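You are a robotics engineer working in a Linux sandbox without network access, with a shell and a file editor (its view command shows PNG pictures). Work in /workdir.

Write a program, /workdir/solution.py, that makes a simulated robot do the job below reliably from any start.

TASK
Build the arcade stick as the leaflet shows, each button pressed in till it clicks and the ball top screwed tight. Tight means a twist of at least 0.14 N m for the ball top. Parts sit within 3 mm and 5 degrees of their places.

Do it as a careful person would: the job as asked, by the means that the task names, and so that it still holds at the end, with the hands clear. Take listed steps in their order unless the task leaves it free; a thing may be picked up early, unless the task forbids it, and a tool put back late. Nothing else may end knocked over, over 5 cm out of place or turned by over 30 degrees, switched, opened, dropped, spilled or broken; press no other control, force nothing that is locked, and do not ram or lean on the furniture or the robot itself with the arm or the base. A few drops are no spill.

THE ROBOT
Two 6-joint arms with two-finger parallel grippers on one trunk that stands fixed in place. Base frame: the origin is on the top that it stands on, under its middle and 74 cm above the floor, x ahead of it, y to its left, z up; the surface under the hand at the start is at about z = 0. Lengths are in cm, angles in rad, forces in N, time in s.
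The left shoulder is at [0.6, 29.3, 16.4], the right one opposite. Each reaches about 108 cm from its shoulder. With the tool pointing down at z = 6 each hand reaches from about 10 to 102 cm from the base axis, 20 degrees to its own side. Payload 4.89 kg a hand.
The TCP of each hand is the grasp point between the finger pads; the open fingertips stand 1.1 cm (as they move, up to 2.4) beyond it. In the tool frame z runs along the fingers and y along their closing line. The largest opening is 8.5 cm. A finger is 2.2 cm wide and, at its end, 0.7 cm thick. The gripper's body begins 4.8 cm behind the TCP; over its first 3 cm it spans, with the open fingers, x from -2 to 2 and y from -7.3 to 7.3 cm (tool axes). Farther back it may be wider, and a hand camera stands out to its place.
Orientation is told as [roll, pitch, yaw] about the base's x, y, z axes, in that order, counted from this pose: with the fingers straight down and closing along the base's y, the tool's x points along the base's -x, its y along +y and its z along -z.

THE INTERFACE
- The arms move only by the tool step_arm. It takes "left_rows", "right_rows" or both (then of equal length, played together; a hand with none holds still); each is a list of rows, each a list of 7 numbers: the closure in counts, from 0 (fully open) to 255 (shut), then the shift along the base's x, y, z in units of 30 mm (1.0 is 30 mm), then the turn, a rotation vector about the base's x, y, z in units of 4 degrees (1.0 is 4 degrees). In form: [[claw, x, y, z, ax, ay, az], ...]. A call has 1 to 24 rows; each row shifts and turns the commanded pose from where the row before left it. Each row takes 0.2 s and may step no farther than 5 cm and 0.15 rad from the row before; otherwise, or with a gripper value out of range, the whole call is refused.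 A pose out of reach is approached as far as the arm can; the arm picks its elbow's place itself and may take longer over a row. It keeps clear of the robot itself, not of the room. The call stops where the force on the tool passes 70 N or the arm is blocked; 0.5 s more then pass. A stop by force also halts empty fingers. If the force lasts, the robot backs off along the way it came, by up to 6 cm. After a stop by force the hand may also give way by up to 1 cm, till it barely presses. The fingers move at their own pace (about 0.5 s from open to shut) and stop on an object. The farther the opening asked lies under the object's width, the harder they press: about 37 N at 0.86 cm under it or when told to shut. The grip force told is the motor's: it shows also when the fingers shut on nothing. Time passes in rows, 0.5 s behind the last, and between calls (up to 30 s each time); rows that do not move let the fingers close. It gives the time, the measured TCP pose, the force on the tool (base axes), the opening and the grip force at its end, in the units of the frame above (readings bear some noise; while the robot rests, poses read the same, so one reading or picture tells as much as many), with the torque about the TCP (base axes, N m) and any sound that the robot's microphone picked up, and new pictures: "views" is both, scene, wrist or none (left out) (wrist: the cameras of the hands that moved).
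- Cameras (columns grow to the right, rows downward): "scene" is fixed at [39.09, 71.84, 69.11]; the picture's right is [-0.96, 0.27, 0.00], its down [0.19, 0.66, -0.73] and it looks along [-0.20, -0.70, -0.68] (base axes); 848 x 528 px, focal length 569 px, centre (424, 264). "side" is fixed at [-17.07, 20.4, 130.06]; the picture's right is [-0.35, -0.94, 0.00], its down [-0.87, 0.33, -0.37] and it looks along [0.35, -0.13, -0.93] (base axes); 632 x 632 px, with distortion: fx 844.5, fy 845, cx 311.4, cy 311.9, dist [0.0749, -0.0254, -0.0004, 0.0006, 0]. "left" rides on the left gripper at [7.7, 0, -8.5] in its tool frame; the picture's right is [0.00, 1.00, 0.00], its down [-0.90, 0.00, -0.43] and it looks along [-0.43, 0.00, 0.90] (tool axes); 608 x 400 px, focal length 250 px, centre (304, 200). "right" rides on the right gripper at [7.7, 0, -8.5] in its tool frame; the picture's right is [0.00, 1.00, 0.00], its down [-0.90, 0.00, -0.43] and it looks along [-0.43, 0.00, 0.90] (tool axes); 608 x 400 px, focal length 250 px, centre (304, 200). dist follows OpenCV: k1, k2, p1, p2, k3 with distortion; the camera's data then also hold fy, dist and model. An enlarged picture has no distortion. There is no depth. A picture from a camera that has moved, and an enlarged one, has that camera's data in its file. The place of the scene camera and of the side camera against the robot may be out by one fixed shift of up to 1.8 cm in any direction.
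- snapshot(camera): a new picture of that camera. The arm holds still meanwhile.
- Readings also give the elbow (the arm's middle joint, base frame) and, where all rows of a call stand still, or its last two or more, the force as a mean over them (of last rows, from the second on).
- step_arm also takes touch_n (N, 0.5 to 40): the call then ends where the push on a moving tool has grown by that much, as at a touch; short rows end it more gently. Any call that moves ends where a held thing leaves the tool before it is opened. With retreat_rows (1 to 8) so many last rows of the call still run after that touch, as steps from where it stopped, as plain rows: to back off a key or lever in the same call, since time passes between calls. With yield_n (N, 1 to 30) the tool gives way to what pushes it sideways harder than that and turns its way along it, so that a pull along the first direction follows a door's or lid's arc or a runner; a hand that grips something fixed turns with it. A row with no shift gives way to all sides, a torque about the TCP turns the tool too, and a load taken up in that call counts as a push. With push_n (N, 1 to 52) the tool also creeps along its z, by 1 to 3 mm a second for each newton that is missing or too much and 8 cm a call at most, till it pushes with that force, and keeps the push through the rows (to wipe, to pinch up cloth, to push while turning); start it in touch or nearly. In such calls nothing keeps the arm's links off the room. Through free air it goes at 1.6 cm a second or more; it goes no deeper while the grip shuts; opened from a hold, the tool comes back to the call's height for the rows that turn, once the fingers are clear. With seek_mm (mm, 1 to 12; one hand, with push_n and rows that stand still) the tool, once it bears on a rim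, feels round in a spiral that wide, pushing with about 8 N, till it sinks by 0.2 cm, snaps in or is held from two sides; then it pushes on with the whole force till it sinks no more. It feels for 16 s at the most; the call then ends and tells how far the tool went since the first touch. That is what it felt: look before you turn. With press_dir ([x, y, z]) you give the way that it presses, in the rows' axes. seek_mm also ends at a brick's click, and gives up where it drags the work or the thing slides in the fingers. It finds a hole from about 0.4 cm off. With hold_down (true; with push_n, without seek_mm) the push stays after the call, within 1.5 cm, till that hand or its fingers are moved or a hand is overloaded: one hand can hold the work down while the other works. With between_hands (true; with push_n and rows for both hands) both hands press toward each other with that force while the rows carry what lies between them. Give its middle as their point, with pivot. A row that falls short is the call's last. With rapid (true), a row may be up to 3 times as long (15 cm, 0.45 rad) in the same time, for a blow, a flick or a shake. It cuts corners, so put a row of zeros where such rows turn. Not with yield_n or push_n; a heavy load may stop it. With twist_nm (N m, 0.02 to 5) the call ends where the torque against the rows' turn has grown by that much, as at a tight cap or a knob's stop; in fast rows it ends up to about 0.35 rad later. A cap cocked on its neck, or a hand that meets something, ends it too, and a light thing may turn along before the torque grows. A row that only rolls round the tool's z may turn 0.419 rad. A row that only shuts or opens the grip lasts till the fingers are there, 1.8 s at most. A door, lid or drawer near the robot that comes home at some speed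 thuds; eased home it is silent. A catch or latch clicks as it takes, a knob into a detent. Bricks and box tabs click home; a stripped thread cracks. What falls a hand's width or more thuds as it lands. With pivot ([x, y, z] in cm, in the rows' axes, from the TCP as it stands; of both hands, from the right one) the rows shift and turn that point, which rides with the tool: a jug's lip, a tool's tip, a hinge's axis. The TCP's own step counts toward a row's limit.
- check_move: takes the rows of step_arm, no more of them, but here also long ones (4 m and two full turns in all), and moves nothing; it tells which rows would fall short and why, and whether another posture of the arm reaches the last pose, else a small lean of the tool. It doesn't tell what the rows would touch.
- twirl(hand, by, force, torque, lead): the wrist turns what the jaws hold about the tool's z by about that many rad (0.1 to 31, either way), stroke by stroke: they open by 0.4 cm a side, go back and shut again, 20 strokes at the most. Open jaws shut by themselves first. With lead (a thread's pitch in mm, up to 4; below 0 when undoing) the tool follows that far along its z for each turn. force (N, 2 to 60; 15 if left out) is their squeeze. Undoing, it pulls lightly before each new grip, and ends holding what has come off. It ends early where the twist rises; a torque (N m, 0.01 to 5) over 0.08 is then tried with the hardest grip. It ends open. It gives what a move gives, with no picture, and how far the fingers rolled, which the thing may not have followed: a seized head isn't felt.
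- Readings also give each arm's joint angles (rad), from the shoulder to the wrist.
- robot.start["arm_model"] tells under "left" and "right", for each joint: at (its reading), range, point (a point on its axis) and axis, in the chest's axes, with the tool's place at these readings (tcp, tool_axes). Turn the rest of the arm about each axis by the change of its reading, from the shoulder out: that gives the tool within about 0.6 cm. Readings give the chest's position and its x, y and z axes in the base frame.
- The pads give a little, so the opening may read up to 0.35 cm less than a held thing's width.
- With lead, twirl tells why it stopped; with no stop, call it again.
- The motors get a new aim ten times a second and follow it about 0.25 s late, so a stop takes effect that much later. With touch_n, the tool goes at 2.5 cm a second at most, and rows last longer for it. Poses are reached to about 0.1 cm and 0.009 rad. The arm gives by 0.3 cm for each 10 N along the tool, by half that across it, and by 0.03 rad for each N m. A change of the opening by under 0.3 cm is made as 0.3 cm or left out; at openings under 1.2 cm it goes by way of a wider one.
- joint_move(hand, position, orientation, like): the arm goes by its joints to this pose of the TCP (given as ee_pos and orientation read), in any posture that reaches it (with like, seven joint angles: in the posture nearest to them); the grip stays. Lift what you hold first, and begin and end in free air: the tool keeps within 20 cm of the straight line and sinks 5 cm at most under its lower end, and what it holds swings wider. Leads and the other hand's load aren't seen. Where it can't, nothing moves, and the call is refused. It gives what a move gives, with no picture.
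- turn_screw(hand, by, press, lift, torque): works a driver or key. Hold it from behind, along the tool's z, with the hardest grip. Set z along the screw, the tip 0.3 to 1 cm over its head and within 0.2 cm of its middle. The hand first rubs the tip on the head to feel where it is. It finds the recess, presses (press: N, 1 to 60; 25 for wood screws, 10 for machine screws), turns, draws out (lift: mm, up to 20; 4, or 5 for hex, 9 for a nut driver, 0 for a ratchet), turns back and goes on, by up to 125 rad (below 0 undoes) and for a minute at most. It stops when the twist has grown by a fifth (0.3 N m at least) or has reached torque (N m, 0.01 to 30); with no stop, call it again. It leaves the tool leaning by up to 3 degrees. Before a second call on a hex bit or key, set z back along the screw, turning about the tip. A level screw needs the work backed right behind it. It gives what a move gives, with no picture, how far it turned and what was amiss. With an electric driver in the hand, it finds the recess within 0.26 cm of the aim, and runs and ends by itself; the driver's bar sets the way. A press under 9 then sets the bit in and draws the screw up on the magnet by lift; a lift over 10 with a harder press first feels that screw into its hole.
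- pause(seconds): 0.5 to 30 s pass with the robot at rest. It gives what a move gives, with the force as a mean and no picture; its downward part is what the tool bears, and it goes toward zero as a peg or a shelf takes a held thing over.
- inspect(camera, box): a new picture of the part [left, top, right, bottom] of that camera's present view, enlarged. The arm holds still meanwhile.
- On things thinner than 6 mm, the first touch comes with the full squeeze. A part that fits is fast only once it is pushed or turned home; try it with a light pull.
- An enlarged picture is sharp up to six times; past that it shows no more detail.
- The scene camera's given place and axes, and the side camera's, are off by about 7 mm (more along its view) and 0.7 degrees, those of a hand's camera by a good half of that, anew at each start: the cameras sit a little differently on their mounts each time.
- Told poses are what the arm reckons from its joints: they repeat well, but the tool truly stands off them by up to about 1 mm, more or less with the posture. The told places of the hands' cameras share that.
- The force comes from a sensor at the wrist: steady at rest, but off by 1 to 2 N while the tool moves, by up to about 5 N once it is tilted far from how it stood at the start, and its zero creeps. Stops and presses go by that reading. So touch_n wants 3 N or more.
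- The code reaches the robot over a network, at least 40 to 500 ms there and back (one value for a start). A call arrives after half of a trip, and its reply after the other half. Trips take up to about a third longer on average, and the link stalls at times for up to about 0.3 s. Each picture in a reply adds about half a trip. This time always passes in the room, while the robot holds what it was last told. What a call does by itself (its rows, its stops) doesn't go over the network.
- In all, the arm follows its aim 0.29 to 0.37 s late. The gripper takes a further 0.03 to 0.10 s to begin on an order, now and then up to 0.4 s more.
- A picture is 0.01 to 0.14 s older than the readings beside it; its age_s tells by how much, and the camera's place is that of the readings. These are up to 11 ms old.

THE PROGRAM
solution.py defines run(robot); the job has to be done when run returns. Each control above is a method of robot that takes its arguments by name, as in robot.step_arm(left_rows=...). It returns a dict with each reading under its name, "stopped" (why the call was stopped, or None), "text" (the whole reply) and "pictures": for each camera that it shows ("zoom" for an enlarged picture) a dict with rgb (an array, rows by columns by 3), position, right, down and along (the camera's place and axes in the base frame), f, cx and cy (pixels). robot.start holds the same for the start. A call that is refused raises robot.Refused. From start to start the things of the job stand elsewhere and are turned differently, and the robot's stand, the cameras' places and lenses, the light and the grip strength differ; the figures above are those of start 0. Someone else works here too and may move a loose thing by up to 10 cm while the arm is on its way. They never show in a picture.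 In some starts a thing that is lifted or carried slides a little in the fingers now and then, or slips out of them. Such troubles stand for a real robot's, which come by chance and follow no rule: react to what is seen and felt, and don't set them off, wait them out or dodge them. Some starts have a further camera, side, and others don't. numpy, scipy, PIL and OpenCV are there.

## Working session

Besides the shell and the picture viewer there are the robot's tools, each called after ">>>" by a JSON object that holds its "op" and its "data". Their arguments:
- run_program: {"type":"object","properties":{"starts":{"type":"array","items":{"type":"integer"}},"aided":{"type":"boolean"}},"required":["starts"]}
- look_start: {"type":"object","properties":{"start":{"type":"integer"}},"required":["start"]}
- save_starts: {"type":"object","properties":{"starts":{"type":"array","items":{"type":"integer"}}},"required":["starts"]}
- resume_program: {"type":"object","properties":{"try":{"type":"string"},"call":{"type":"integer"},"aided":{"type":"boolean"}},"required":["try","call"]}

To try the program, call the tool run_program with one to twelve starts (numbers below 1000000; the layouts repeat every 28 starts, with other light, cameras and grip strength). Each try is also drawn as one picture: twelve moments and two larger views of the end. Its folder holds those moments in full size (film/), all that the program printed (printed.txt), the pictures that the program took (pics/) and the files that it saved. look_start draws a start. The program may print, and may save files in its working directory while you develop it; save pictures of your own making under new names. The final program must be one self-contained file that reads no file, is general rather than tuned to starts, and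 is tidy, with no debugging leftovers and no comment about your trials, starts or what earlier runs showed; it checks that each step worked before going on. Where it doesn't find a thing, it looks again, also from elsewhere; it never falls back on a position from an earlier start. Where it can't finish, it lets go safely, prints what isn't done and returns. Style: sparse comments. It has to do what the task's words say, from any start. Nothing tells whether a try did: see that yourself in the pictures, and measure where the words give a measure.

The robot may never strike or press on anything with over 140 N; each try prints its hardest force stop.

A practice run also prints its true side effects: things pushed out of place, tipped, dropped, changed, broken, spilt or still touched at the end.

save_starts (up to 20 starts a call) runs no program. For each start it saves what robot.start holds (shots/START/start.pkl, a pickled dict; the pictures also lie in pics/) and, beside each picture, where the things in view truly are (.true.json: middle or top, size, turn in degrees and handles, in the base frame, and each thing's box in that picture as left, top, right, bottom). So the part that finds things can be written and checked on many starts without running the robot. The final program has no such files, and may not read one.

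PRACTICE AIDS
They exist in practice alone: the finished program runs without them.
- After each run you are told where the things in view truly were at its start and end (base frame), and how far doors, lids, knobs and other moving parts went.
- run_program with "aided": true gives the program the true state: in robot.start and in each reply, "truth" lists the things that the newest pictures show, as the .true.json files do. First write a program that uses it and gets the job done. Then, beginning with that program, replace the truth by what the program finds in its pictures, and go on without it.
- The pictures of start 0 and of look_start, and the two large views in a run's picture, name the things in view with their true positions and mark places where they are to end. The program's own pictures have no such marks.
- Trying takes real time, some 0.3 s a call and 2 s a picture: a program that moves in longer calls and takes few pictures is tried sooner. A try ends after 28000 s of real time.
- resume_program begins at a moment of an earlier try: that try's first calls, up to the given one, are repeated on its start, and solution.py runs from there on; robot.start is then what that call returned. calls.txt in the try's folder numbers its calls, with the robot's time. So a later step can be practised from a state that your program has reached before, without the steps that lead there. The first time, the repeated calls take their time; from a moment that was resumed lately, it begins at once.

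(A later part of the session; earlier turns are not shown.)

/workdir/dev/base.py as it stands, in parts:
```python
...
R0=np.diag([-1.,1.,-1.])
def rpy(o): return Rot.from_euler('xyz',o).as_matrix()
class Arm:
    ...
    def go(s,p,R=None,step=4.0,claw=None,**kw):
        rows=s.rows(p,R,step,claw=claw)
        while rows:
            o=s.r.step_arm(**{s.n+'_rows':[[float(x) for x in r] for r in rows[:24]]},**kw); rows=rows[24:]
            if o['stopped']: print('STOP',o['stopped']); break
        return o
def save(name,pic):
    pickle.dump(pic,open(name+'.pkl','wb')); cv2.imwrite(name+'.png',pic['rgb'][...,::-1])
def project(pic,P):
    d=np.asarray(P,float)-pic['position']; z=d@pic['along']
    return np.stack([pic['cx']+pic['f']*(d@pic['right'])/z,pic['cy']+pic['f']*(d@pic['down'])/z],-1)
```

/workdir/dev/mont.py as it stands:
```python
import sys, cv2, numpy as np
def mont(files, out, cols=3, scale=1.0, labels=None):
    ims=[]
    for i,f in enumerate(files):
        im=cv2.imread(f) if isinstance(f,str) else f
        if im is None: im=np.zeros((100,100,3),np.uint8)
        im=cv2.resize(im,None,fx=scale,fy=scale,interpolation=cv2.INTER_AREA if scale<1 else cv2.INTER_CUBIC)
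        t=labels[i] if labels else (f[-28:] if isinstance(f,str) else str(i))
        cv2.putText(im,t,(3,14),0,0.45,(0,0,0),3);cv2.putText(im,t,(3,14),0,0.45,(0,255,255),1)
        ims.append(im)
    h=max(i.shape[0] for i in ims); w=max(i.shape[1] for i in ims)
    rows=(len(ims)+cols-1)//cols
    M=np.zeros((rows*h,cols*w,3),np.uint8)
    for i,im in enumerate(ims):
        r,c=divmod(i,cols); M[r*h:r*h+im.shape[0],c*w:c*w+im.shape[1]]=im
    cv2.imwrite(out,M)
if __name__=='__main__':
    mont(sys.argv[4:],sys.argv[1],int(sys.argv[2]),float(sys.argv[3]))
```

>>> {"op": "run_program", "data": {"starts": [0], "aided": true}}

```text
start 0: the program ran to its end; ended at 14 s after 13 calls; force stops 0; side effects: none; picture: runs/003_start0/film.png
truly, at the start (base frame, cm): arcade stick case middle [26.9, 6.9, 4.3], turned -91.0 degrees; shaft sleeve middle [28.7, 40.6, 1.6], turned -168.0 degrees; dust washer middle [25.0, 32.8, 1.7], turned -90.0 degrees; large red button middle [31.4, -19.0, 1.9], turned -88.0 degrees; large yellow button middle [31.5, -24.6, 1.9], turned -88.0 degrees; large green button middle [25.4, -13.5, 1.9], turned -88.0 degrees; large blue button middle [25.7, -24.7, 1.9], turned -88.0 degrees; large orange button middle [25.6, -19.1, 1.9], turned -88.0 degrees; large purple button middle [31.2, -13.4, 1.9], turned -88.0 degrees; small white button middle [31.0, 30.0, 1.9], turned -90.0 degrees; small teal button middle [23.3, 37.9, 1.9], turned -88.0 degrees; ball top middle [25.0, 27.6, 2.3], turned -90.0 degrees; game board middle [58.0, 23.0, 58.6], turned -90.0 degrees; arcade stick leaflet middle [52.7, 15.5, 13.3], turned -86.0 degrees; heat sink middle [58.0, 25.0, 58.5], turned -90.0 degrees; button tray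 middle [28.8, -19.0, 1.5], turned -88.0 degrees
truly, at the end (base frame, cm): arcade stick case middle [26.9, 6.9, 4.3], turned -91.0 degrees; shaft sleeve middle [28.7, 40.6, 1.6], turned -168.0 degrees; dust washer middle [25.0, 32.8, 1.7], turned -90.0 degrees; large red button middle [31.4, -19.0, 1.9], turned -88.0 degrees; large yellow button middle [31.5, -24.6, 1.9], turned -88.0 degrees; large green button middle [25.4, -13.5, 1.9], turned -88.0 degrees; large blue button middle [25.7, -24.7, 1.9], turned -88.0 degrees; large orange button middle [25.6, -19.1, 1.9], turned -88.0 degrees; large purple button middle [31.2, -13.4, 1.9], turned -88.0 degrees; small white button middle [31.0, 30.0, 1.9], turned -90.0 degrees; small teal button middle [23.3, 37.9, 1.9], turned -88.0 degrees; ball top middle [25.0, 27.6, 2.3], turned -90.0 degrees; lever tray middle [28.0, 33.0, 1.5], turned -90.0 degrees; arcade stick leaflet middle [52.7, 15.5, 13.3], turned -86.0 degrees; yellow cloth middle [29.0, 58.6, 1.6], its own corners [[26.5, 65.5, 0.1], [21.4, 57.2, 0.1], [34.4, 46.7, 0.1], [38.4, 64.5, 0.1]], 34% lying open; orange t-shirt middle [29.8, -43.0, 3.0], its own corners (two of the hem, then the upper outer ends) [[22.1, -41.0, 0.2], [28.8, -45.9, 0.5], [28.6, -51.6, 0.1], [24.3, -34.1, 0.1]], the middle of its top edge [39.6, -45.5, 0.9], 18% lying open
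 3.2, 3.1], 'yaw': -88.0, 'tilt': 0, 'foot_top_z': [0.4, 3.5]}, {'name': 'large orange button', 'centre': [25.6, -19.1, 1.9], 'size': [3.2, 3.2, 3.1], 'yaw': -88.0, 'tilt': 0, 'foot_top_z': [0.4, 3.5]}, {'name': 'large purple button', 'centre': [31.2, -13.4, 1.9], 'size': [3.2, 3.2, 3.1], 'yaw': -88.0, 'tilt': 0, 'foot_top_z': [0.4, 3.5]}, {'name': 'small white button', 'centre': [31.0, 30.0, 1.9], 'size': [2.6, 2.6, 3.1], 'yaw': -90.0, 'tilt': 0, 'foot_top_z': [0.4, 3.5]}, {'name': 'small teal button', 'centre': [23.3, 37.9, 1.9], 'size': [2.6, 2.6, 3.1], 'yaw': -88.0, 'tilt': 0, 'foot_top_z': [0.4, 3.5]}, {'name': 'ball top', 'centre': [25.0, 27.6, 2.3], 'size': [3.4, 3.4, 3.3], 'yaw': -90.0, 'tilt': 0, 'foot_top_z': [0.7, 4.0]}, {'name': 'game board', 'centre': [58.0, 23.0, 58.6], 'size': [23.0, 15.0, 7.3], 'yaw': -90.0, 'tilt': 0, 'foot_top_z': [55.0, 62.3]}, {'name': 'arcade stick leaflet', 'centre': [52.7, 15.5, 13.3], 'size': [42.0, 19.3, 26.5], 'yaw': -86.0, 'tilt': 0, 'foot_top_z': [0.0, 26.5]}, {'name': 'heat sink', 'centre': [58.0, 25.0, 58.5], 'size': [5.0, 5.0, 2.0], 'yaw': -90.0, 'tilt': 0, 'foot_top_z': [57.5, 59.5]}, {'name': 'button tray', 'centre': [28.8, -19.0, 1.5], 'size': [18.0, 14.0, 3.0], 'yaw': -88.0, 'tilt': 0, 'foot_top_z': [0.0, 3.0]}]
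t: 3.4
left_ee_pos: [29.98, 15.55, 35.96]
left_orientation: [-0.002, -0.246, 0.0]
left_force: [0.7, -1.0, 0.7]
left_torque: [0.15, 0.12, 0.03]
left_width: 8.5
left_gripper_force: 0.1
left_joint angles: [0.539, -0.483, 0.0, 1.97, 1.702, 1.695, 0.525]
left_elbow: [-11.32, 51.49, 54.0]
right_ee_pos: [30.02, -34.93, 35.99]
right_orientation: [0.002, 0.0, 0.0]
right_force: [-0.1, 0.4, 0.2]
right_torque: [-0.08, 0.0, 0.0]
right_width: 8.5
right_gripper_force: 0.0
right_joint angles: [-0.281, -0.675, 0.0, 1.972, 1.295, 1.569, -0.279]
right_elbow: [-19.39, -34.01, 49.59]
left joints allow a turn about the tool's z of: [3.491, -2.443]
chest position: [0.01, -0.01, 16.4]
chest axes: [[1.0, 0.0, 0.0], [0.0, 1.0, 0.0], [0.0, 0.0, 1.0]]
1.95 times; it has an f, cx and cy of its own
3.92 times; it has an f, cx and cy of its own
3.92 times; it has an f, cx and cy of its own
3.88 times; it has an f, cx and cy of its own
3.88 times; it has an f, cx and cy of its own
{'position': array([18.86, 15.52, 44.73]), 'right': array([-1.4e-03,  1.0e+00,  7.0e-04]), 'down': array([5.022e-01, 1.000e-04, 8.648e-01]), 'along': array([ 0.8648,  0.0015, -0.5022]), 'f': 972.9, 'cx': -0.9, 'cy': 380.6, 'age_s': 0.05} (400, 608, 3)
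```

```bash
cd /workdir; ls -R runs/003_start0; cat runs/003_start0/calls.txt
```

```text
runs/003_start0:
ball_top.pkl
ball_top.png
calls.txt
dust_washer.pkl
dust_washer.png
film
film.png
leaf.pkl
leaf.png
leaf2.pkl
leaf2.png
pics
printed.txt
shaft_sleeve.pkl
shaft_sleeve.png
small_white_button.pkl
small_white_button.png
solution.py
tray.pkl
tray.png
z0.pkl
z0.png
z1.pkl
z1.png
z2.pkl
z2.png
z3.pkl
z3.png
z4.pkl
z4.png

runs/003_start0/film:
00_0s.png
01_0s.png
02_5s.png
03_5s.png
04_5s.png
05_5s.png
06_11s.png
07_11s.png
08_11s.png
09_11s.png
10_14s.png
11_14s.png

runs/003_start0/pics:
000_left.json
000_left.png
000_right.json
000_right.png
000_scene.json
000_scene.png
000_side.json
000_side.png
002_left.json
002_left.png
003_left.json
003_left.png
005_zoom.json
005_zoom.png
006_zoom.json
006_zoom.png
007_zoom.json
007_zoom.png
008_zoom.json
008_zoom.png
009_zoom.json
009_zoom.png
010_left.json
010_left.png
012_zoom.json
012_zoom.png
013_zoom.json
013_zoom.png
014_zoom.json
014_zoom.png
015_zoom.json
015_zoom.png
1 2.0 s step_arm
2 3.4 s step_arm
3 5.3 s step_arm
4 5.9 s inspect
5 6.5 s inspect
6 7.1 s inspect
7 7.7 s inspect
8 8.3 s inspect
9 11.1 s step_arm
10 11.7 s inspect
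11 12.3 s inspect
12 12.9 s inspect
13 13.4 s inspect
```

```bash
cd /workdir; D=runs/003_start0; python3 dev/mont.py view/a.png 3 1 $D/leaf.png $D/leaf2.png $D/z0.png $D/z1.png $D/z2.png $D/z3.png $D/z4.png; python3 dev/mont.py view/b.png 3 1 $D/tray.png $D/ball_top.png $D/dust_washer.png $D/shaft_sleeve.png $D/small_white_button.png
```

```text
(no output)
```

View /workdir/view/a.png

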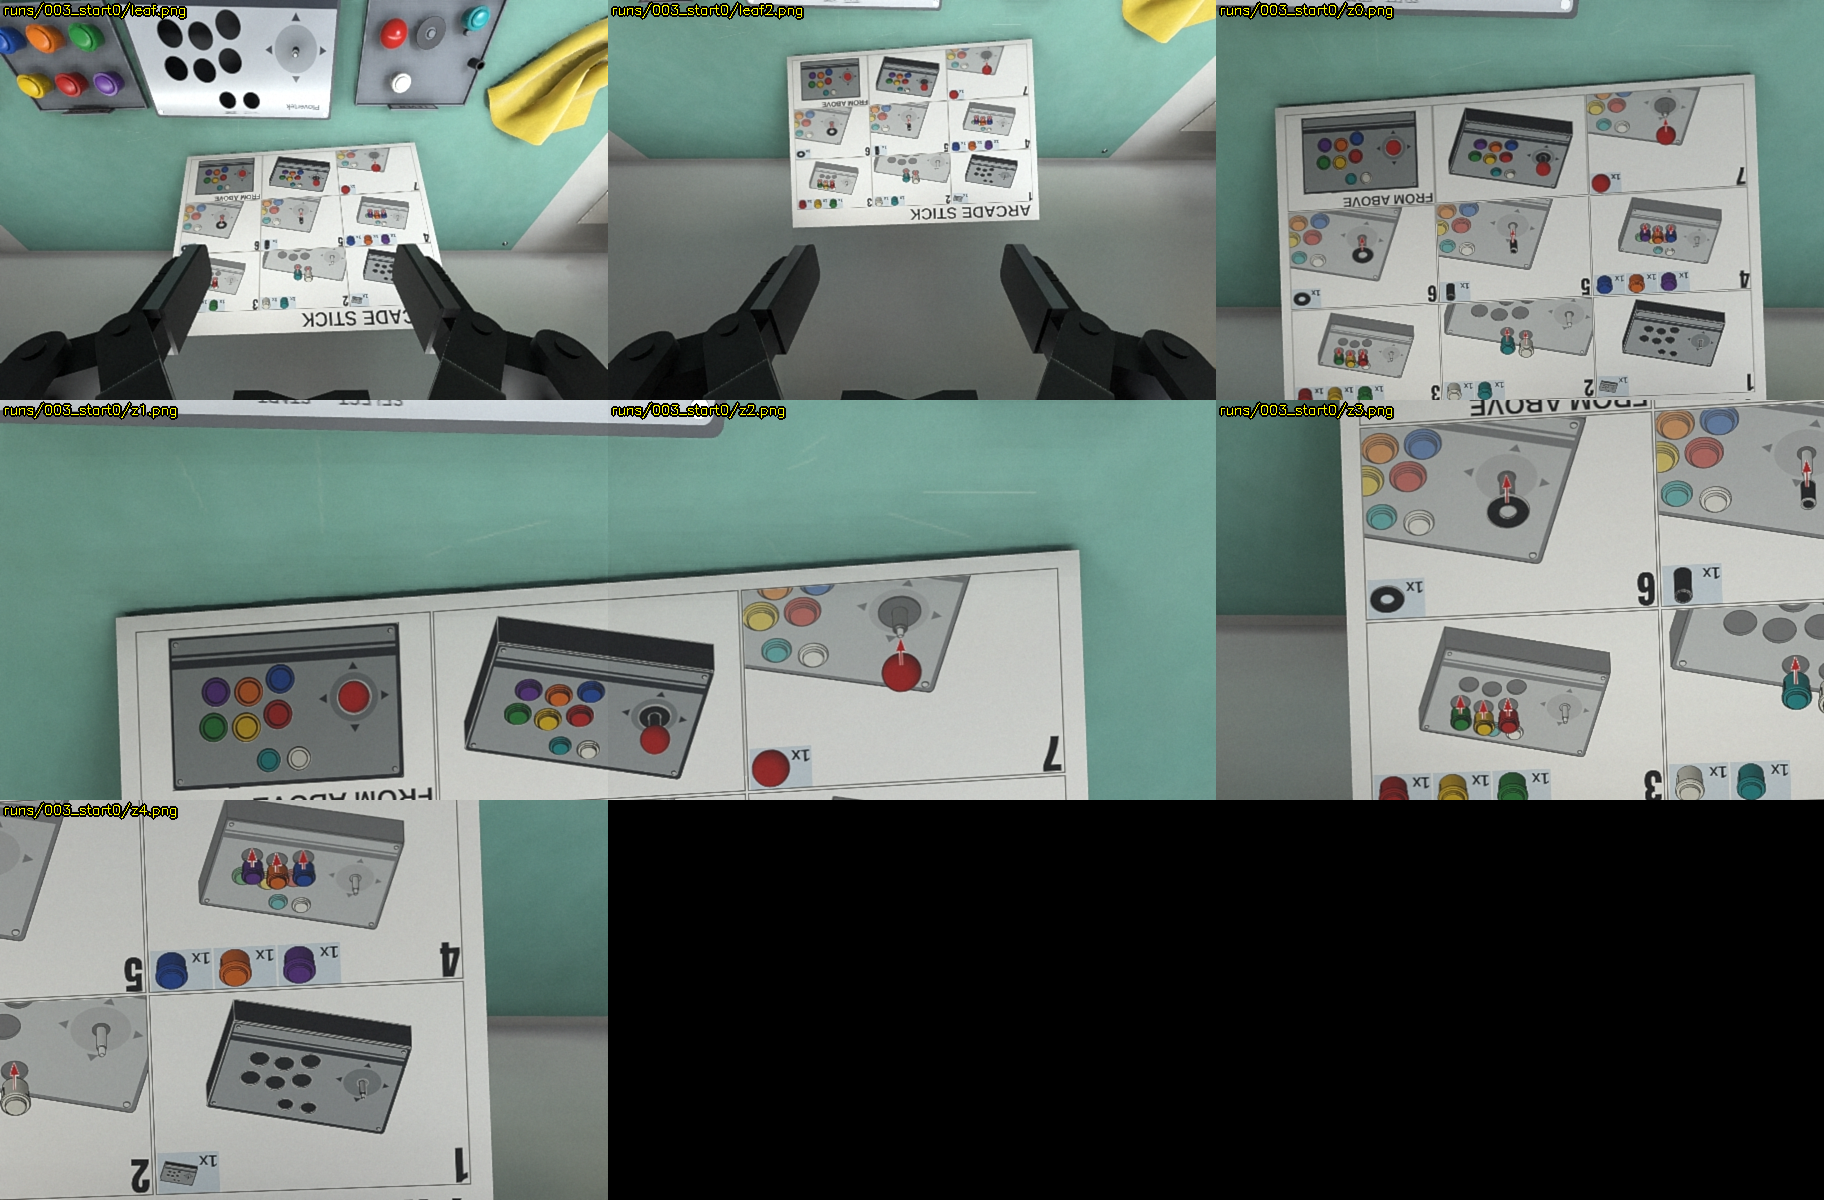

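View /workdir/view/b.png

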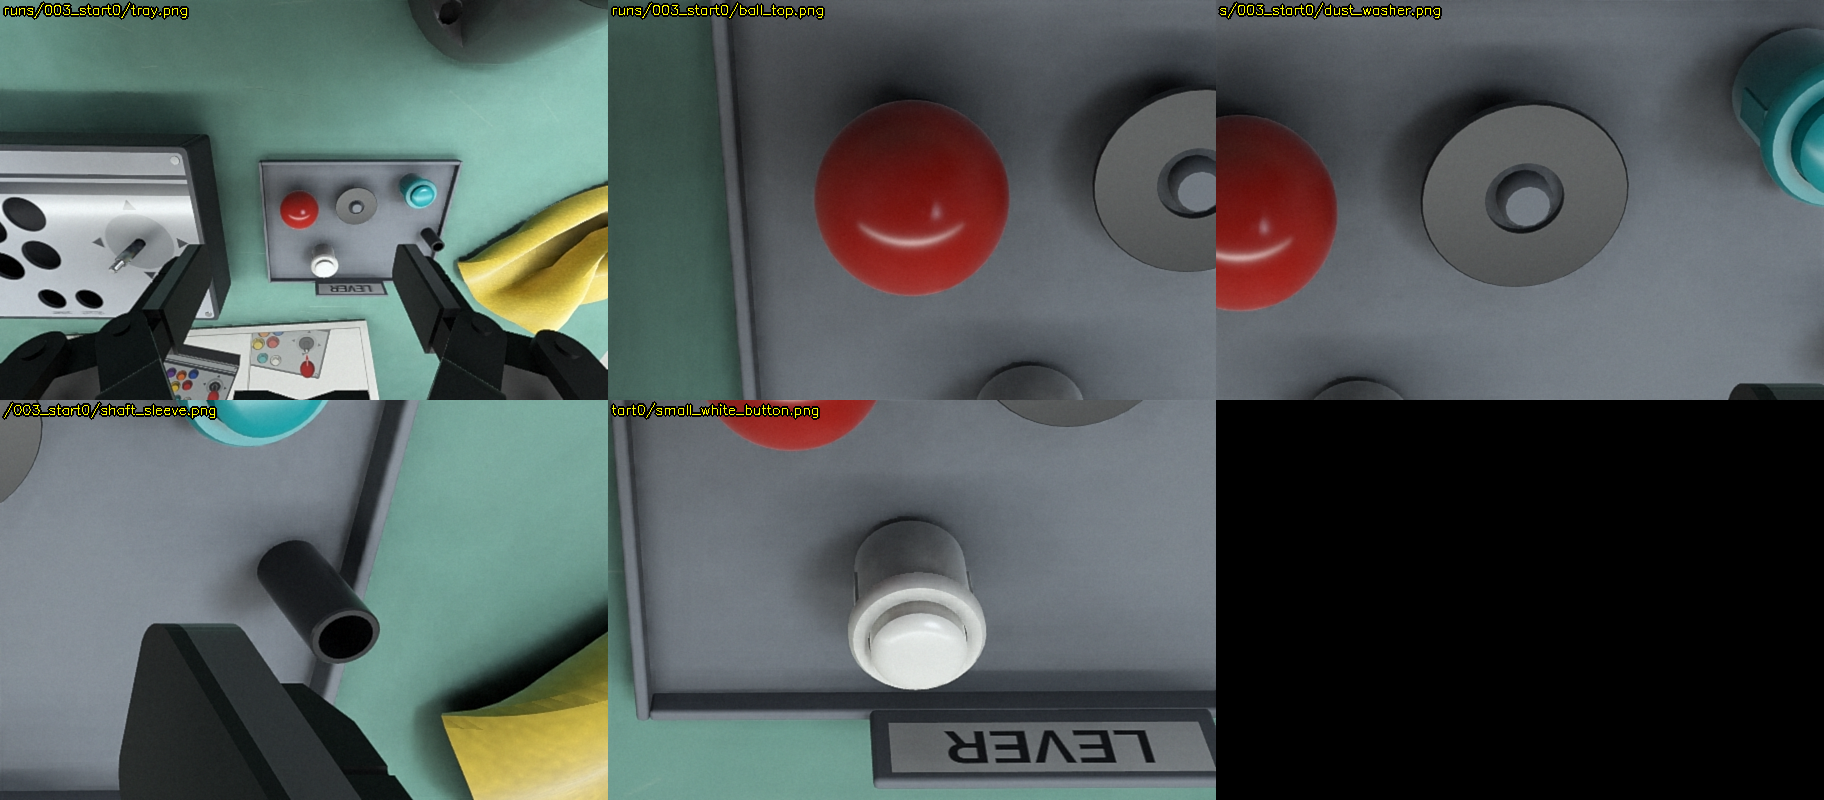

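```bash
cd /workdir; cat dev/base.py > solution.py; cat >> solution.py <<'E'
def zoom(robot,cam,pic,P,w,name):
    u,v=project(pic,P); h=w*400/608
    b=[int(round(x)) for x in (u-w/2,v-h/2,u+w/2,v+h/2)]
    try:
        o=robot.inspect(camera=cam,box=b); save(name,o['pictures']['zoom'])
    except robot.Refused as e: print(name,e)
CAM=np.array([7.7,0,-8.5]); AL=np.array([-0.43,0,0.903])
def aim(P,R,dist):
    M=R@R0
    return np.array(P)-M@AL*dist-M@CAM
def run(robot):
    T={t['name']:t for t in robot.start['truth']}
    L=Arm(robot,'left'); Rr=Arm(robot,'right')
    Rr.go([30,-40,36])
    c=np.array(T['arcade stick case']['centre']); c[2]=5
    k=0
    for o_,dist in [([0,0.44,0],22),([0,0,0],24),([0,0.3,1.2],22),([0,0.3,-1.2],22),([0,0,-2.2],24),([0,-0.3,0],24),([0.3,0.2,0],20),([-0.3,0.2,0],20)]:
        R=rpy(o_); p=aim(c,R,dist)
        o=L.go(p,R,views='wrist'); o=L.go(p,R,views='wrist'); print(p,o['left_ee_pos'],o['left_orientation'])
        pic=o['pictures']['left']; save('case%d'%k,pic)
        zoom(robot,'left',pic,c+[0,-4,0],200,'holes%d'%k)
        zoom(robot,'left',pic,c+[0,7.5,2],100,'shaft%d'%k)
        k+=1
    L.go([25,30,25],rpy([0,0,0]))
    R=rpy([0,-0.75,0]); 
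    for n in ['small white button','dust washer','ball top','shaft sleeve']:
        P=T[n]['centre']; p=aim(P,R,22)
        o=L.go(p,R,views='wrist');  pic=o['pictures']['left']; zoom(robot,'left',pic,P,100,'side_'+n.replace(' ','_'))
    L.go([25,30,30],rpy([0,0,0]))
    for k,o_ in enumerate([[0,-0.75,0],[0,-0.7,1.3]]):
        R=rpy(o_); P=T['large orange button']['centre']; p=aim(P,R,22)
        Rr.go(p+[0,0,12],R)
        o=Rr.go(p,R,views='both');  pic=o['pictures']['right']; zoom(robot,'right',pic,P,100,'side_large%d'%k)
        Rr.go(p+[0,0,12],R)
E
```

```text
(no output)
```

>>> {"op": "run_program", "data": {"starts": [0], "aided": true}}

```text
start 0: the program ran to its end; ended at 75 s after 51 calls; force stops 0; side effects: none; picture: runs/004_start0/film.png
truly, at the start (base frame, cm): arcade stick case middle [26.9, 6.9, 4.3], turned -91.0 degrees; shaft sleeve middle [28.7, 40.6, 1.6], turned -168.0 degrees; dust washer middle [25.0, 32.8, 1.7], turned -90.0 degrees; large red button middle [31.4, -19.0, 1.9], turned -88.0 degrees; large yellow button middle [31.5, -24.6, 1.9], turned -88.0 degrees; large green button middle [25.4, -13.5, 1.9], turned -88.0 degrees; large blue button middle [25.7, -24.7, 1.9], turned -88.0 degrees; large orange button middle [25.6, -19.1, 1.9], turned -88.0 degrees; large purple button middle [31.2, -13.4, 1.9], turned -88.0 degrees; small white button middle [31.0, 30.0, 1.9], turned -90.0 degrees; small teal button middle [23.3, 37.9, 1.9], turned -88.0 degrees; ball top middle [25.0, 27.6, 2.3], turned -90.0 degrees; game board middle [58.0, 23.0, 58.6], turned -90.0 degrees; arcade stick leaflet middle [52.7, 15.5, 13.3], turned -86.0 degrees; heat sink middle [58.0, 25.0, 58.5], turned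 -90.0 degrees; button tray middle [28.8, -19.0, 1.5], turned -88.0 degrees
truly, at the end (base frame, cm): arcade stick case middle [26.9, 6.9, 4.3], turned -91.0 degrees; shaft sleeve middle [28.7, 40.6, 1.6], turned -168.0 degrees; dust washer middle [25.0, 32.8, 1.7], turned -90.0 degrees; large red button middle [31.4, -19.0, 1.9], turned -88.0 degrees; large yellow button middle [31.5, -24.6, 1.9], turned -88.0 degrees; large green button middle [25.4, -13.5, 1.9], turned -88.0 degrees; large blue button middle [25.7, -24.7, 1.9], turned -88.0 degrees; large orange button middle [25.6, -19.1, 1.9], turned -88.0 degrees; large purple button middle [31.2, -13.4, 1.9], turned -88.0 degrees; small white button middle [31.0, 30.0, 1.9], turned -90.0 degrees; small teal button middle [23.3, 37.9, 1.9], turned -88.0 degrees; ball top middle [25.0, 27.6, 2.3], turned -90.0 degrees; game board middle [58.0, 23.0, 58.6], turned -90.0 degrees; heat sink middle [58.0, 25.0, 58.5], turned -90.0 degrees; button tray middle [28.8, -19.0, 1.5], turned -88.0 degrees; arcade stick leaflet middle [52.7, 15.5, 13.3], turned -86.0 degrees
[30.14886503  6.9        16.03306086] [30.08, 6.89, 16.04] [0.005, 0.44, 0.006]
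[24.28   6.9   18.172] [24.34, 6.92, 18.17] [-0.003, 0.0, 0.004]
[27.50785167  8.46348666 16.3784701 ] [27.5, 8.42, 16.35] [0.0, 0.298, 1.195]
[27.50785167  5.33651334 16.3784701 ] [27.53, 5.32, 16.34] [-0.004, 0.306, -1.199]
[28.44187293  9.01826058 18.172     ] [28.47, 8.99, 18.13] [-0.002, 0.0, -2.201]
[20.50442624  6.9        16.80942929] [20.47, 6.94, 16.67] [-0.002, -0.302, -0.003]
[27.83239042  4.07482682 14.12976695] [27.85, 4.06, 13.99] [0.298, 0.204, -0.002]
[27.83239042  9.72517318 14.12976695] [27.82, 9.71, 13.98] [-0.304, 0.202, 0.0]
STOP stopped in row 8 (right hand): the arm was blocked; the commanded pose is now the measured one
```

```bash
cd /workdir; D=runs/004_start0; python3 dev/mont.py view/a.png 3 1 $D/case0.png $D/holes0.png $D/shaft0.png $D/case4.png $D/holes4.png $D/shaft4.png $D/case5.png $D/holes5.png $D/shaft5.png ; python3 dev/mont.py view/b.png 3 1 $D/side_*.png; cat $D/calls.txt | tail -15
```

```text
37 52.8 s step_arm
38 53.4 s inspect
39 55.0 s step_arm
40 55.5 s inspect
41 57.3 s step_arm
42 58.0 s inspect
43 60.5 s step_arm
44 64.0 s step_arm
45 65.8 s step_arm
46 66.6 s inspect
47 68.6 s step_arm
48 70.6 s step_arm
49 71.8 s step_arm
50 72.6 s inspect
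51 74.4 s step_arm
```

View /workdir/view/a.png

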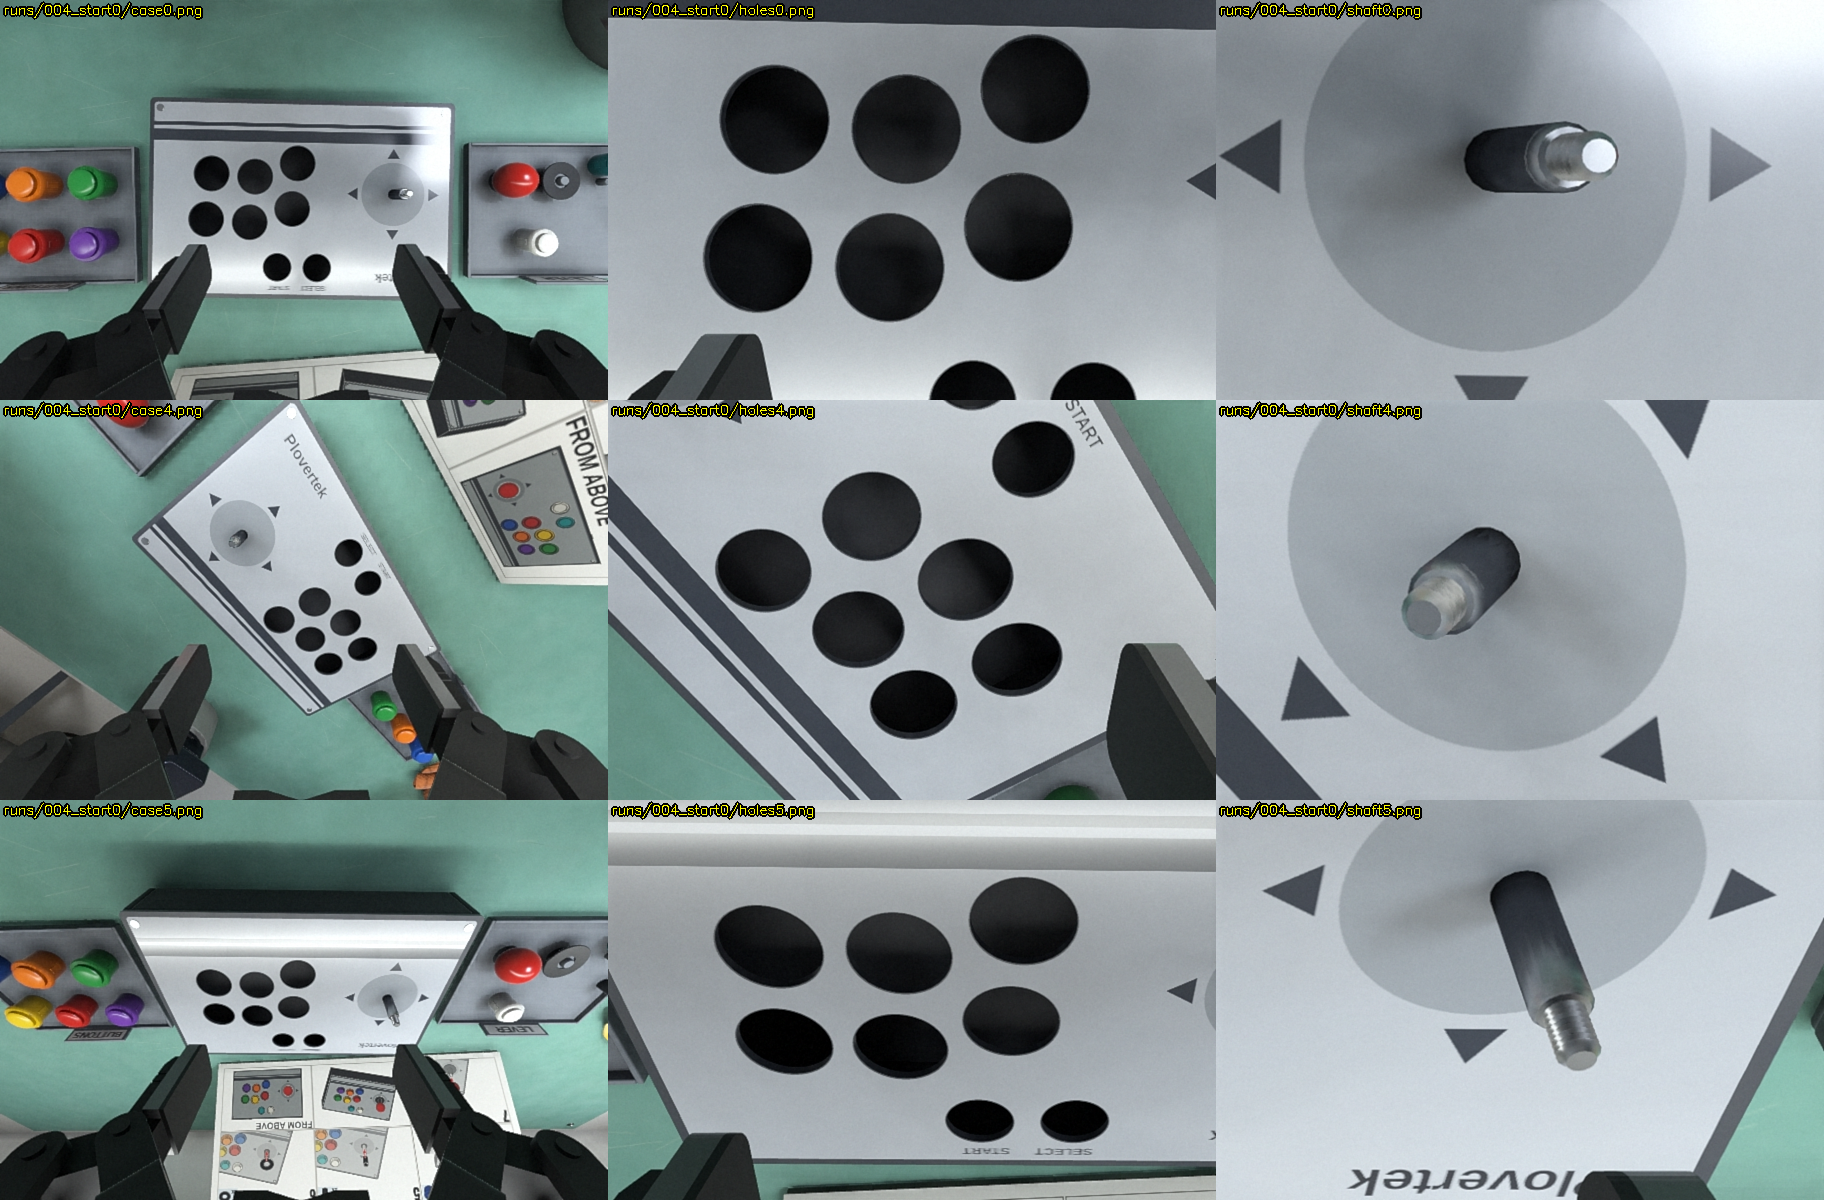

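View /workdir/view/b.png

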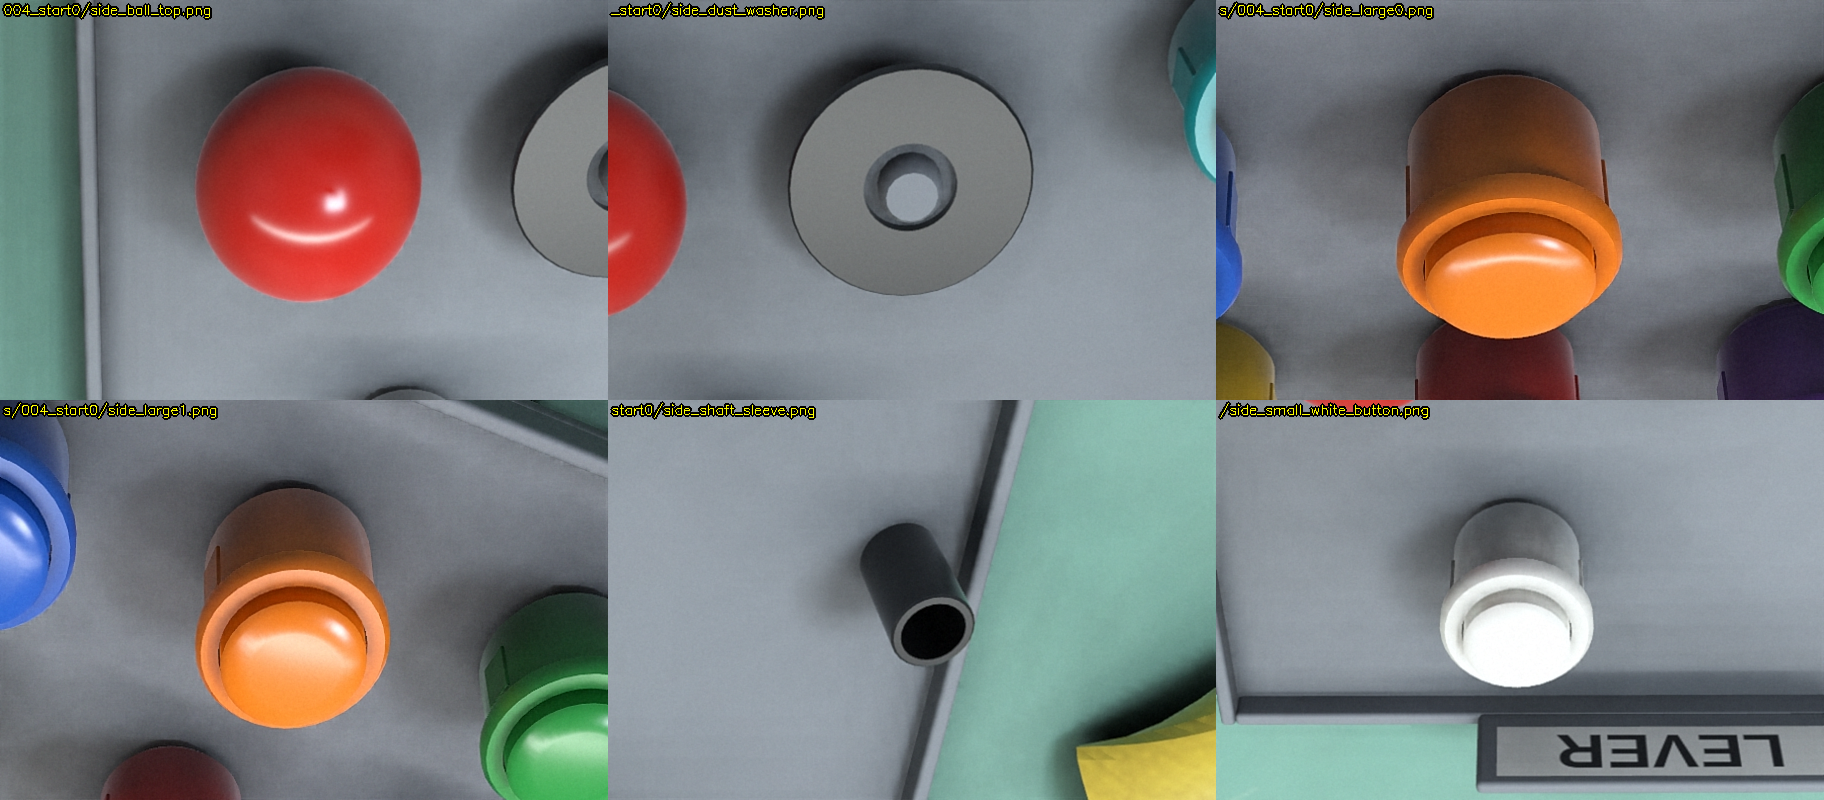

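View /workdir/runs/004_start0/film.png

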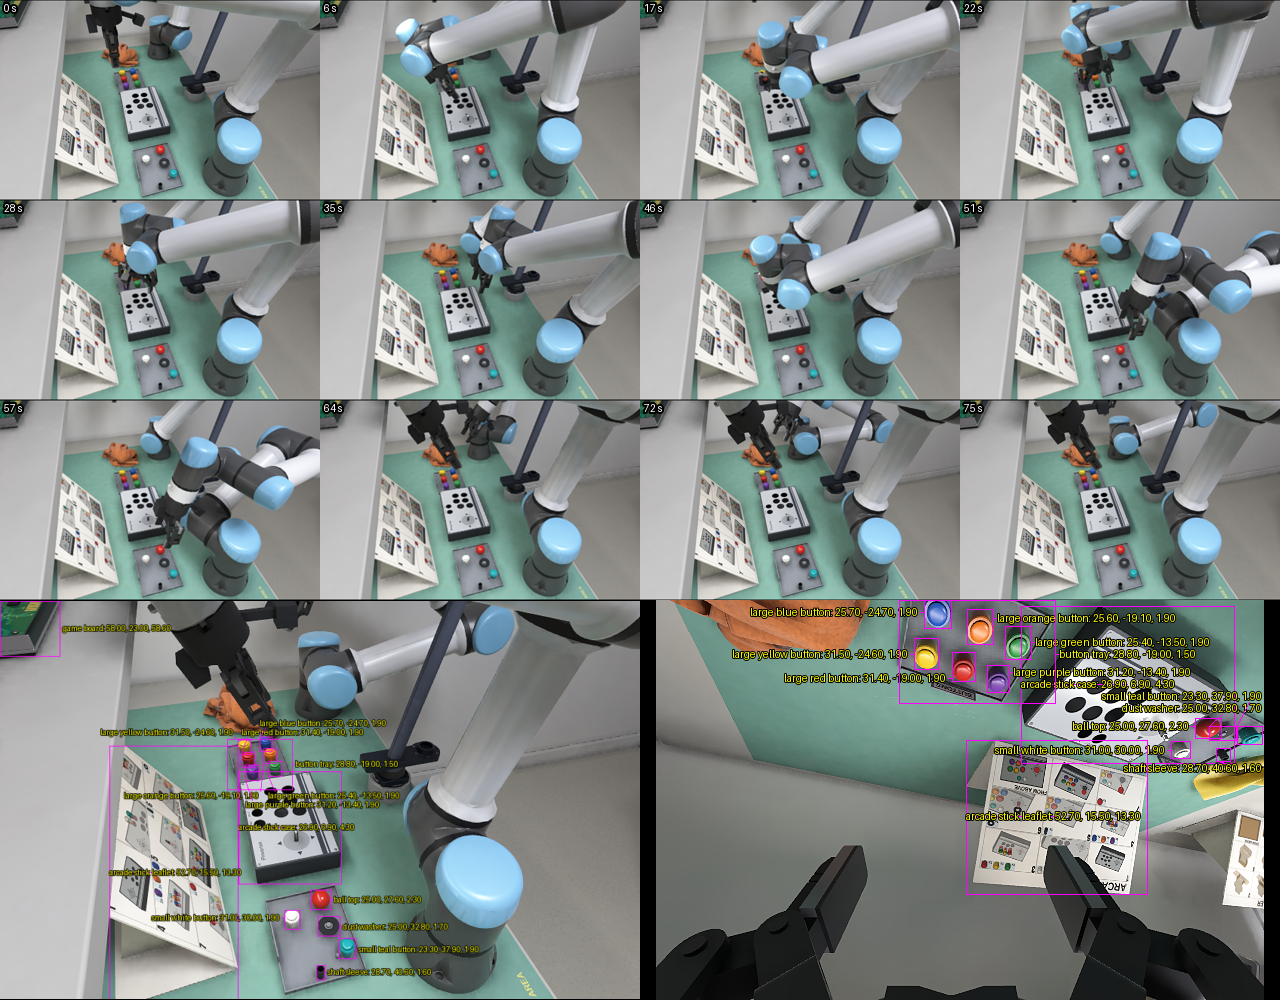

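```bash
cd /workdir; cat > dev/ba0.py <<'E'
import numpy as np, cv2, pickle, sys
from scipy.optimize import least_squares
from scipy.spatial.transform import Rotation as Rot
from scipy.ndimage import map_coordinates, gaussian_filter
D='runs/004_start0/'
def cam(pic,x):
    M=np.stack([pic['right'],pic['down'],pic['along']],1)
    u,_,vt=np.linalg.svd(M); M=u@vt
    return pic['position']+M@x[:3], M@Rot.from_rotvec(x[3:6]).as_matrix()
def proj(pic,x,P):
    p,M=cam(pic,x); c=(P-p)@M
    return np.stack([pic['cx']+pic['f']*c[...,0]/c[...,2],pic['cy']+pic['f']*c[...,1]/c[...,2]],-1)
def back(pic,x,uv,z):
    p,M=cam(pic,x); d=np.concatenate([(uv-[pic['cx'],pic['cy']])/pic['f'],np.ones(uv.shape[:-1]+(1,))],-1)@M.T
    return p+d*((z-p[2])/d[...,2])[...,None]
def blobs(pic):
    g=cv2.cvtColor(pic['rgb'],cv2.COLOR_RGB2GRAY)
    m=(g<85).astype(np.uint8)
    out=[]
    for c in cv2.findContours(m,cv2.RETR_LIST,cv2.CHAIN_APPROX_NONE)[0]:
        if len(c)<30: continue
        W=back(pic,np.zeros(6),c[:,0].astype(float)+.5,5.0)[:,:2]
        ce=W.mean(0); A=np.c_[2*W,np.ones(len(W))]; s=np.linalg.lstsq(A,(W**2).sum(1),rcond=None)[0]
        r=np.linalg.norm(W-s[:2],axis=1)
        if 1<r.mean()<1.7 and r.std()<0.05: out.append((s[:2],r.mean(),c[:,0].astype(float)))
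    return out
def refine(pic,c):
    g=gaussian_filter(cv2.cvtColor(pic['rgb'],cv2.COLOR_RGB2GRAY).astype(float),0.7)
    ce=c.mean(0); t=np.roll(c,-4,0)-np.roll(c,4,0); n=np.c_[t[:,1],-t[:,0]]; n/=np.linalg.norm(n,axis=1)[:,None]
    n*=np.sign(((c-ce)*n).sum(1))[:,None]
    s=np.arange(-3,4.01,0.25); P=c[:,None]+n[:,None]*s[None,:,None]
    v=map_coordinates(g,[P[...,1],P[...,0]],order=3); d=np.clip(np.gradient(v,axis=1),0,None)
    d=np.clip(d-0.5*d.max(1,keepdims=True),0,None)
    return c+n*((d*s).sum(1)/d.sum(1))[:,None]+0.5
pics=[pickle.load(open(D+f'{n}{k}.pkl','rb')) for k in range(8) for n in ('case','holes')]
ref=blobs(pics[0]); print([(np.round(a,2),round(b,2)) for a,b,c in ref])
H=np.array([a for a,b,c in ref]); Rr=np.array([b for a,b,c in ref])
obs=[]
for i,p in enumerate(pics):
    for a,b,c in blobs(p):
        j=np.argmin(np.linalg.norm(H-a,axis=1))
        if np.linalg.norm(H[j]-a)<1.2: 
            e=refine(p,c); obs.append((i,j,e[::max(1,len(e)//40)]))
print(len(obs))
def res(v,split=False):
    x=v[:6]; z=v[6]; h=v[7:23].reshape(8,2); r=v[23:31]; b=v[31]
    out=[]
    for i,j,e in obs:
        W=back(pics[i],x,e,z)[:,:2]
        out.append(np.linalg.norm(W-h[j],axis=1)-r[j]-b*20/pics[i]['f'])
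    return out if split else np.concatenate(out)
v0=np.r_[np.zeros(6),5,H.ravel(),Rr,0]
s=least_squares(res,v0,loss='soft_l1',f_scale=0.02); v=s.x
np.set_printoptions(precision=4,suppress=True)
print('cam',v[:6],'z',v[6],'bias',v[31],'rms',np.sqrt((res(v)**2).mean()))
h=v[7:23].reshape(8,2); print(np.c_[h,v[23:31]])
th=np.radians(-91); Rm=np.array([[np.cos(th),-np.sin(th)],[np.sin(th),np.cos(th)]])
print((h-[26.9,6.9])@Rm)
for i in range(16):
    W=[];
    for (ii,j,e) in obs:
        if ii==i:
            w=back(pics[i],v[:6],e,v[6])[:,:2]; A=np.c_[2*w,np.ones(len(w))]; q=np.linalg.lstsq(A,(w**2).sum(1),rcond=None)[0]; W.append(q[:2]-h[j])
    print(i,len(W),np.mean(W,0),np.std(W,0))
pickle.dump(v,open('dev/ba0.pkl','wb'))
E
python3 dev/ba0.py
```

```text
[(array([32.82,  8.15]), np.float64(1.16)), (array([32.78,  4.68]), np.float64(1.15)), (array([28.83,  2.26]), np.float64(1.49)), (array([28.57, -1.55]), np.float64(1.48)), (array([27.63,  5.98]), np.float64(1.5)), (array([24.83,  2.73]), np.float64(1.51)), (array([24.57, -1.08]), np.float64(1.5)), (array([23.65,  6.44]), np.float64(1.51))]
113
cam [0.0746 0.0969 0.8151 0.0008 0.0025 0.0019] z 5.274069201641648 bias -0.5865234993522439 rms 0.012536885486339886
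[[32.6067  8.2289  1.203 ]
 [32.5514  4.9062  1.2026]
 [28.7934  2.6228  1.5001]
 [28.5414 -0.9929  1.4962]
 [27.6791  6.1575  1.5049]
 [24.9903  3.0728  1.5092]
 [24.7376 -0.5395  1.5037]
 [23.8736  6.6105  1.5091]]
[[-1.4283  5.6827]
 [ 1.8948  5.6853]
 [ 4.2435  1.9678]
 [ 7.8631  1.7789]
 [ 0.7288  0.792 ]
 [ 3.86   -1.8426]
 [ 7.4761 -2.0323]
 [ 0.3423 -3.0209]]
0 8 [ 0.0086 -0.0067] [0.0047 0.0034]
1 6 [ 0.0088 -0.0062] [0.0018 0.0019]
2 8 [0.0006 0.0028] [0.0062 0.003 ]
3 8 [0.0054 0.0021] [0.0053 0.0046]
4 8 [-0.0099  0.0018] [0.0037 0.0035]
5 6 [-0.0095  0.0029] [0.003 0.004]
6 8 [-0.0015 -0.0119] [0.0045 0.0049]
7 7 [-0.0016 -0.0148] [0.002  0.0029]
8 8 [0.0058 0.0111] [0.0029 0.0048]
9 7 [0.0068 0.0056] [0.0034 0.0029]
10 6 [-0.0066  0.0065] [0.0082 0.0064]
11 8 [0.0057 0.0071] [0.0118 0.0083]
12 7 [-0.0188  0.0143] [0.0069 0.0051]
13 4 [-0.0151  0.0068] [0.0034 0.0033]
14 8 [ 0.0035 -0.0081] [0.0054 0.0064]
15 6 [ 0.0065 -0.0073] [0.003  0.0044]
```

```bash
cd /workdir; cat dev/base.py > solution.py; cat >> solution.py <<'E'
def zoom(robot,cam,pic,P,w,name):
    u,v=project(pic,P); h=w*400/608
    b=[int(round(x)) for x in (u-w/2,v-h/2,u+w/2,v+h/2)]
    try:
        o=robot.inspect(camera=cam,box=b); save(name,o['pictures']['zoom'])
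    except robot.Refused as e: print(name,e)
CAM=np.array([7.7,0,-8.5]); AL=np.array([-0.43,0,0.903])
def aim(P,R,dist):
    M=R@R0
    return np.array(P)-M@AL*dist-M@CAM
def run(robot):
    T={t['name']:t for t in robot.start['truth']}
    L=Arm(robot,'left'); Rr=Arm(robot,'right')
    Rr.go([33,-48,33])
    def sync(o): L.p=np.array(o['left_ee_pos'])
    def touch(claw):
        o=robot.step_arm(left_rows=[[claw,0,0,-0.05,0,0,0]]*24,touch_n=4); sync(o)
        o2=robot.pause(seconds=0.5); sync(o2)
        print(claw,o2['left_width'],o['left_ee_pos'],o['left_force'],o2['left_ee_pos'],o2['left_force'],o['stopped'])
        return o
    L.go([39,28,12])
    for claw in [0,60,100,130,160,190,220,255]:
        L.go([38.5,28,3.3],claw=claw); L.go([38.5,28,3.3])
        o=touch(claw)
    print(o['text'])
    L.go([39,28,14]); L.go([31,0,14]); L.go([32,0,9]); touch(255)
    L.go([32,0,14],claw=0)
    for k,o_ in enumerate([[0,0,0],[0,-0.6,-1.5],[0,0.0,-0.8]]):
        R=rpy(o_); P=T['large green button']['centre']; p=aim(P,R,16)
        L.go(p+[0,0,12],R)
        o=L.go(p,R,views='wrist');  pic=o['pictures']['left']; zoom(robot,'left',pic,P,130,'large%d'%k); save('full%d'%k,pic)
        L.go(p+[0,0,12],R)
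    o=L.go([30,20,25],rpy([0,0,0]))
    sync(o)
    n=0
    for P in [(14,0,7),(14,12,7),(14,-12,7),(20,30,4),(20,38,4),(22,46,4),(25,38,4),(25,45,4),(25,-42,4),(16,28,4),(20,38,15),(20,33,25)]:
        s=''
        for yaw in [-2.3,-1.57,-0.8,0,0.8,1.57,2.3]:
            d=(np.array(P)-L.p)/3
            t=robot.check_move(left_rows=[[0,0,0,0,0,0,yaw/np.radians(4)],[0,*map(float,d),0,0,0]])
            if n<1: print(t)
            n+=1
            s+='\n   %.1f %s'%(yaw,t['text'][:230].replace('\n',' '))
        print(P,s)
E
```

```text
(no output)
```

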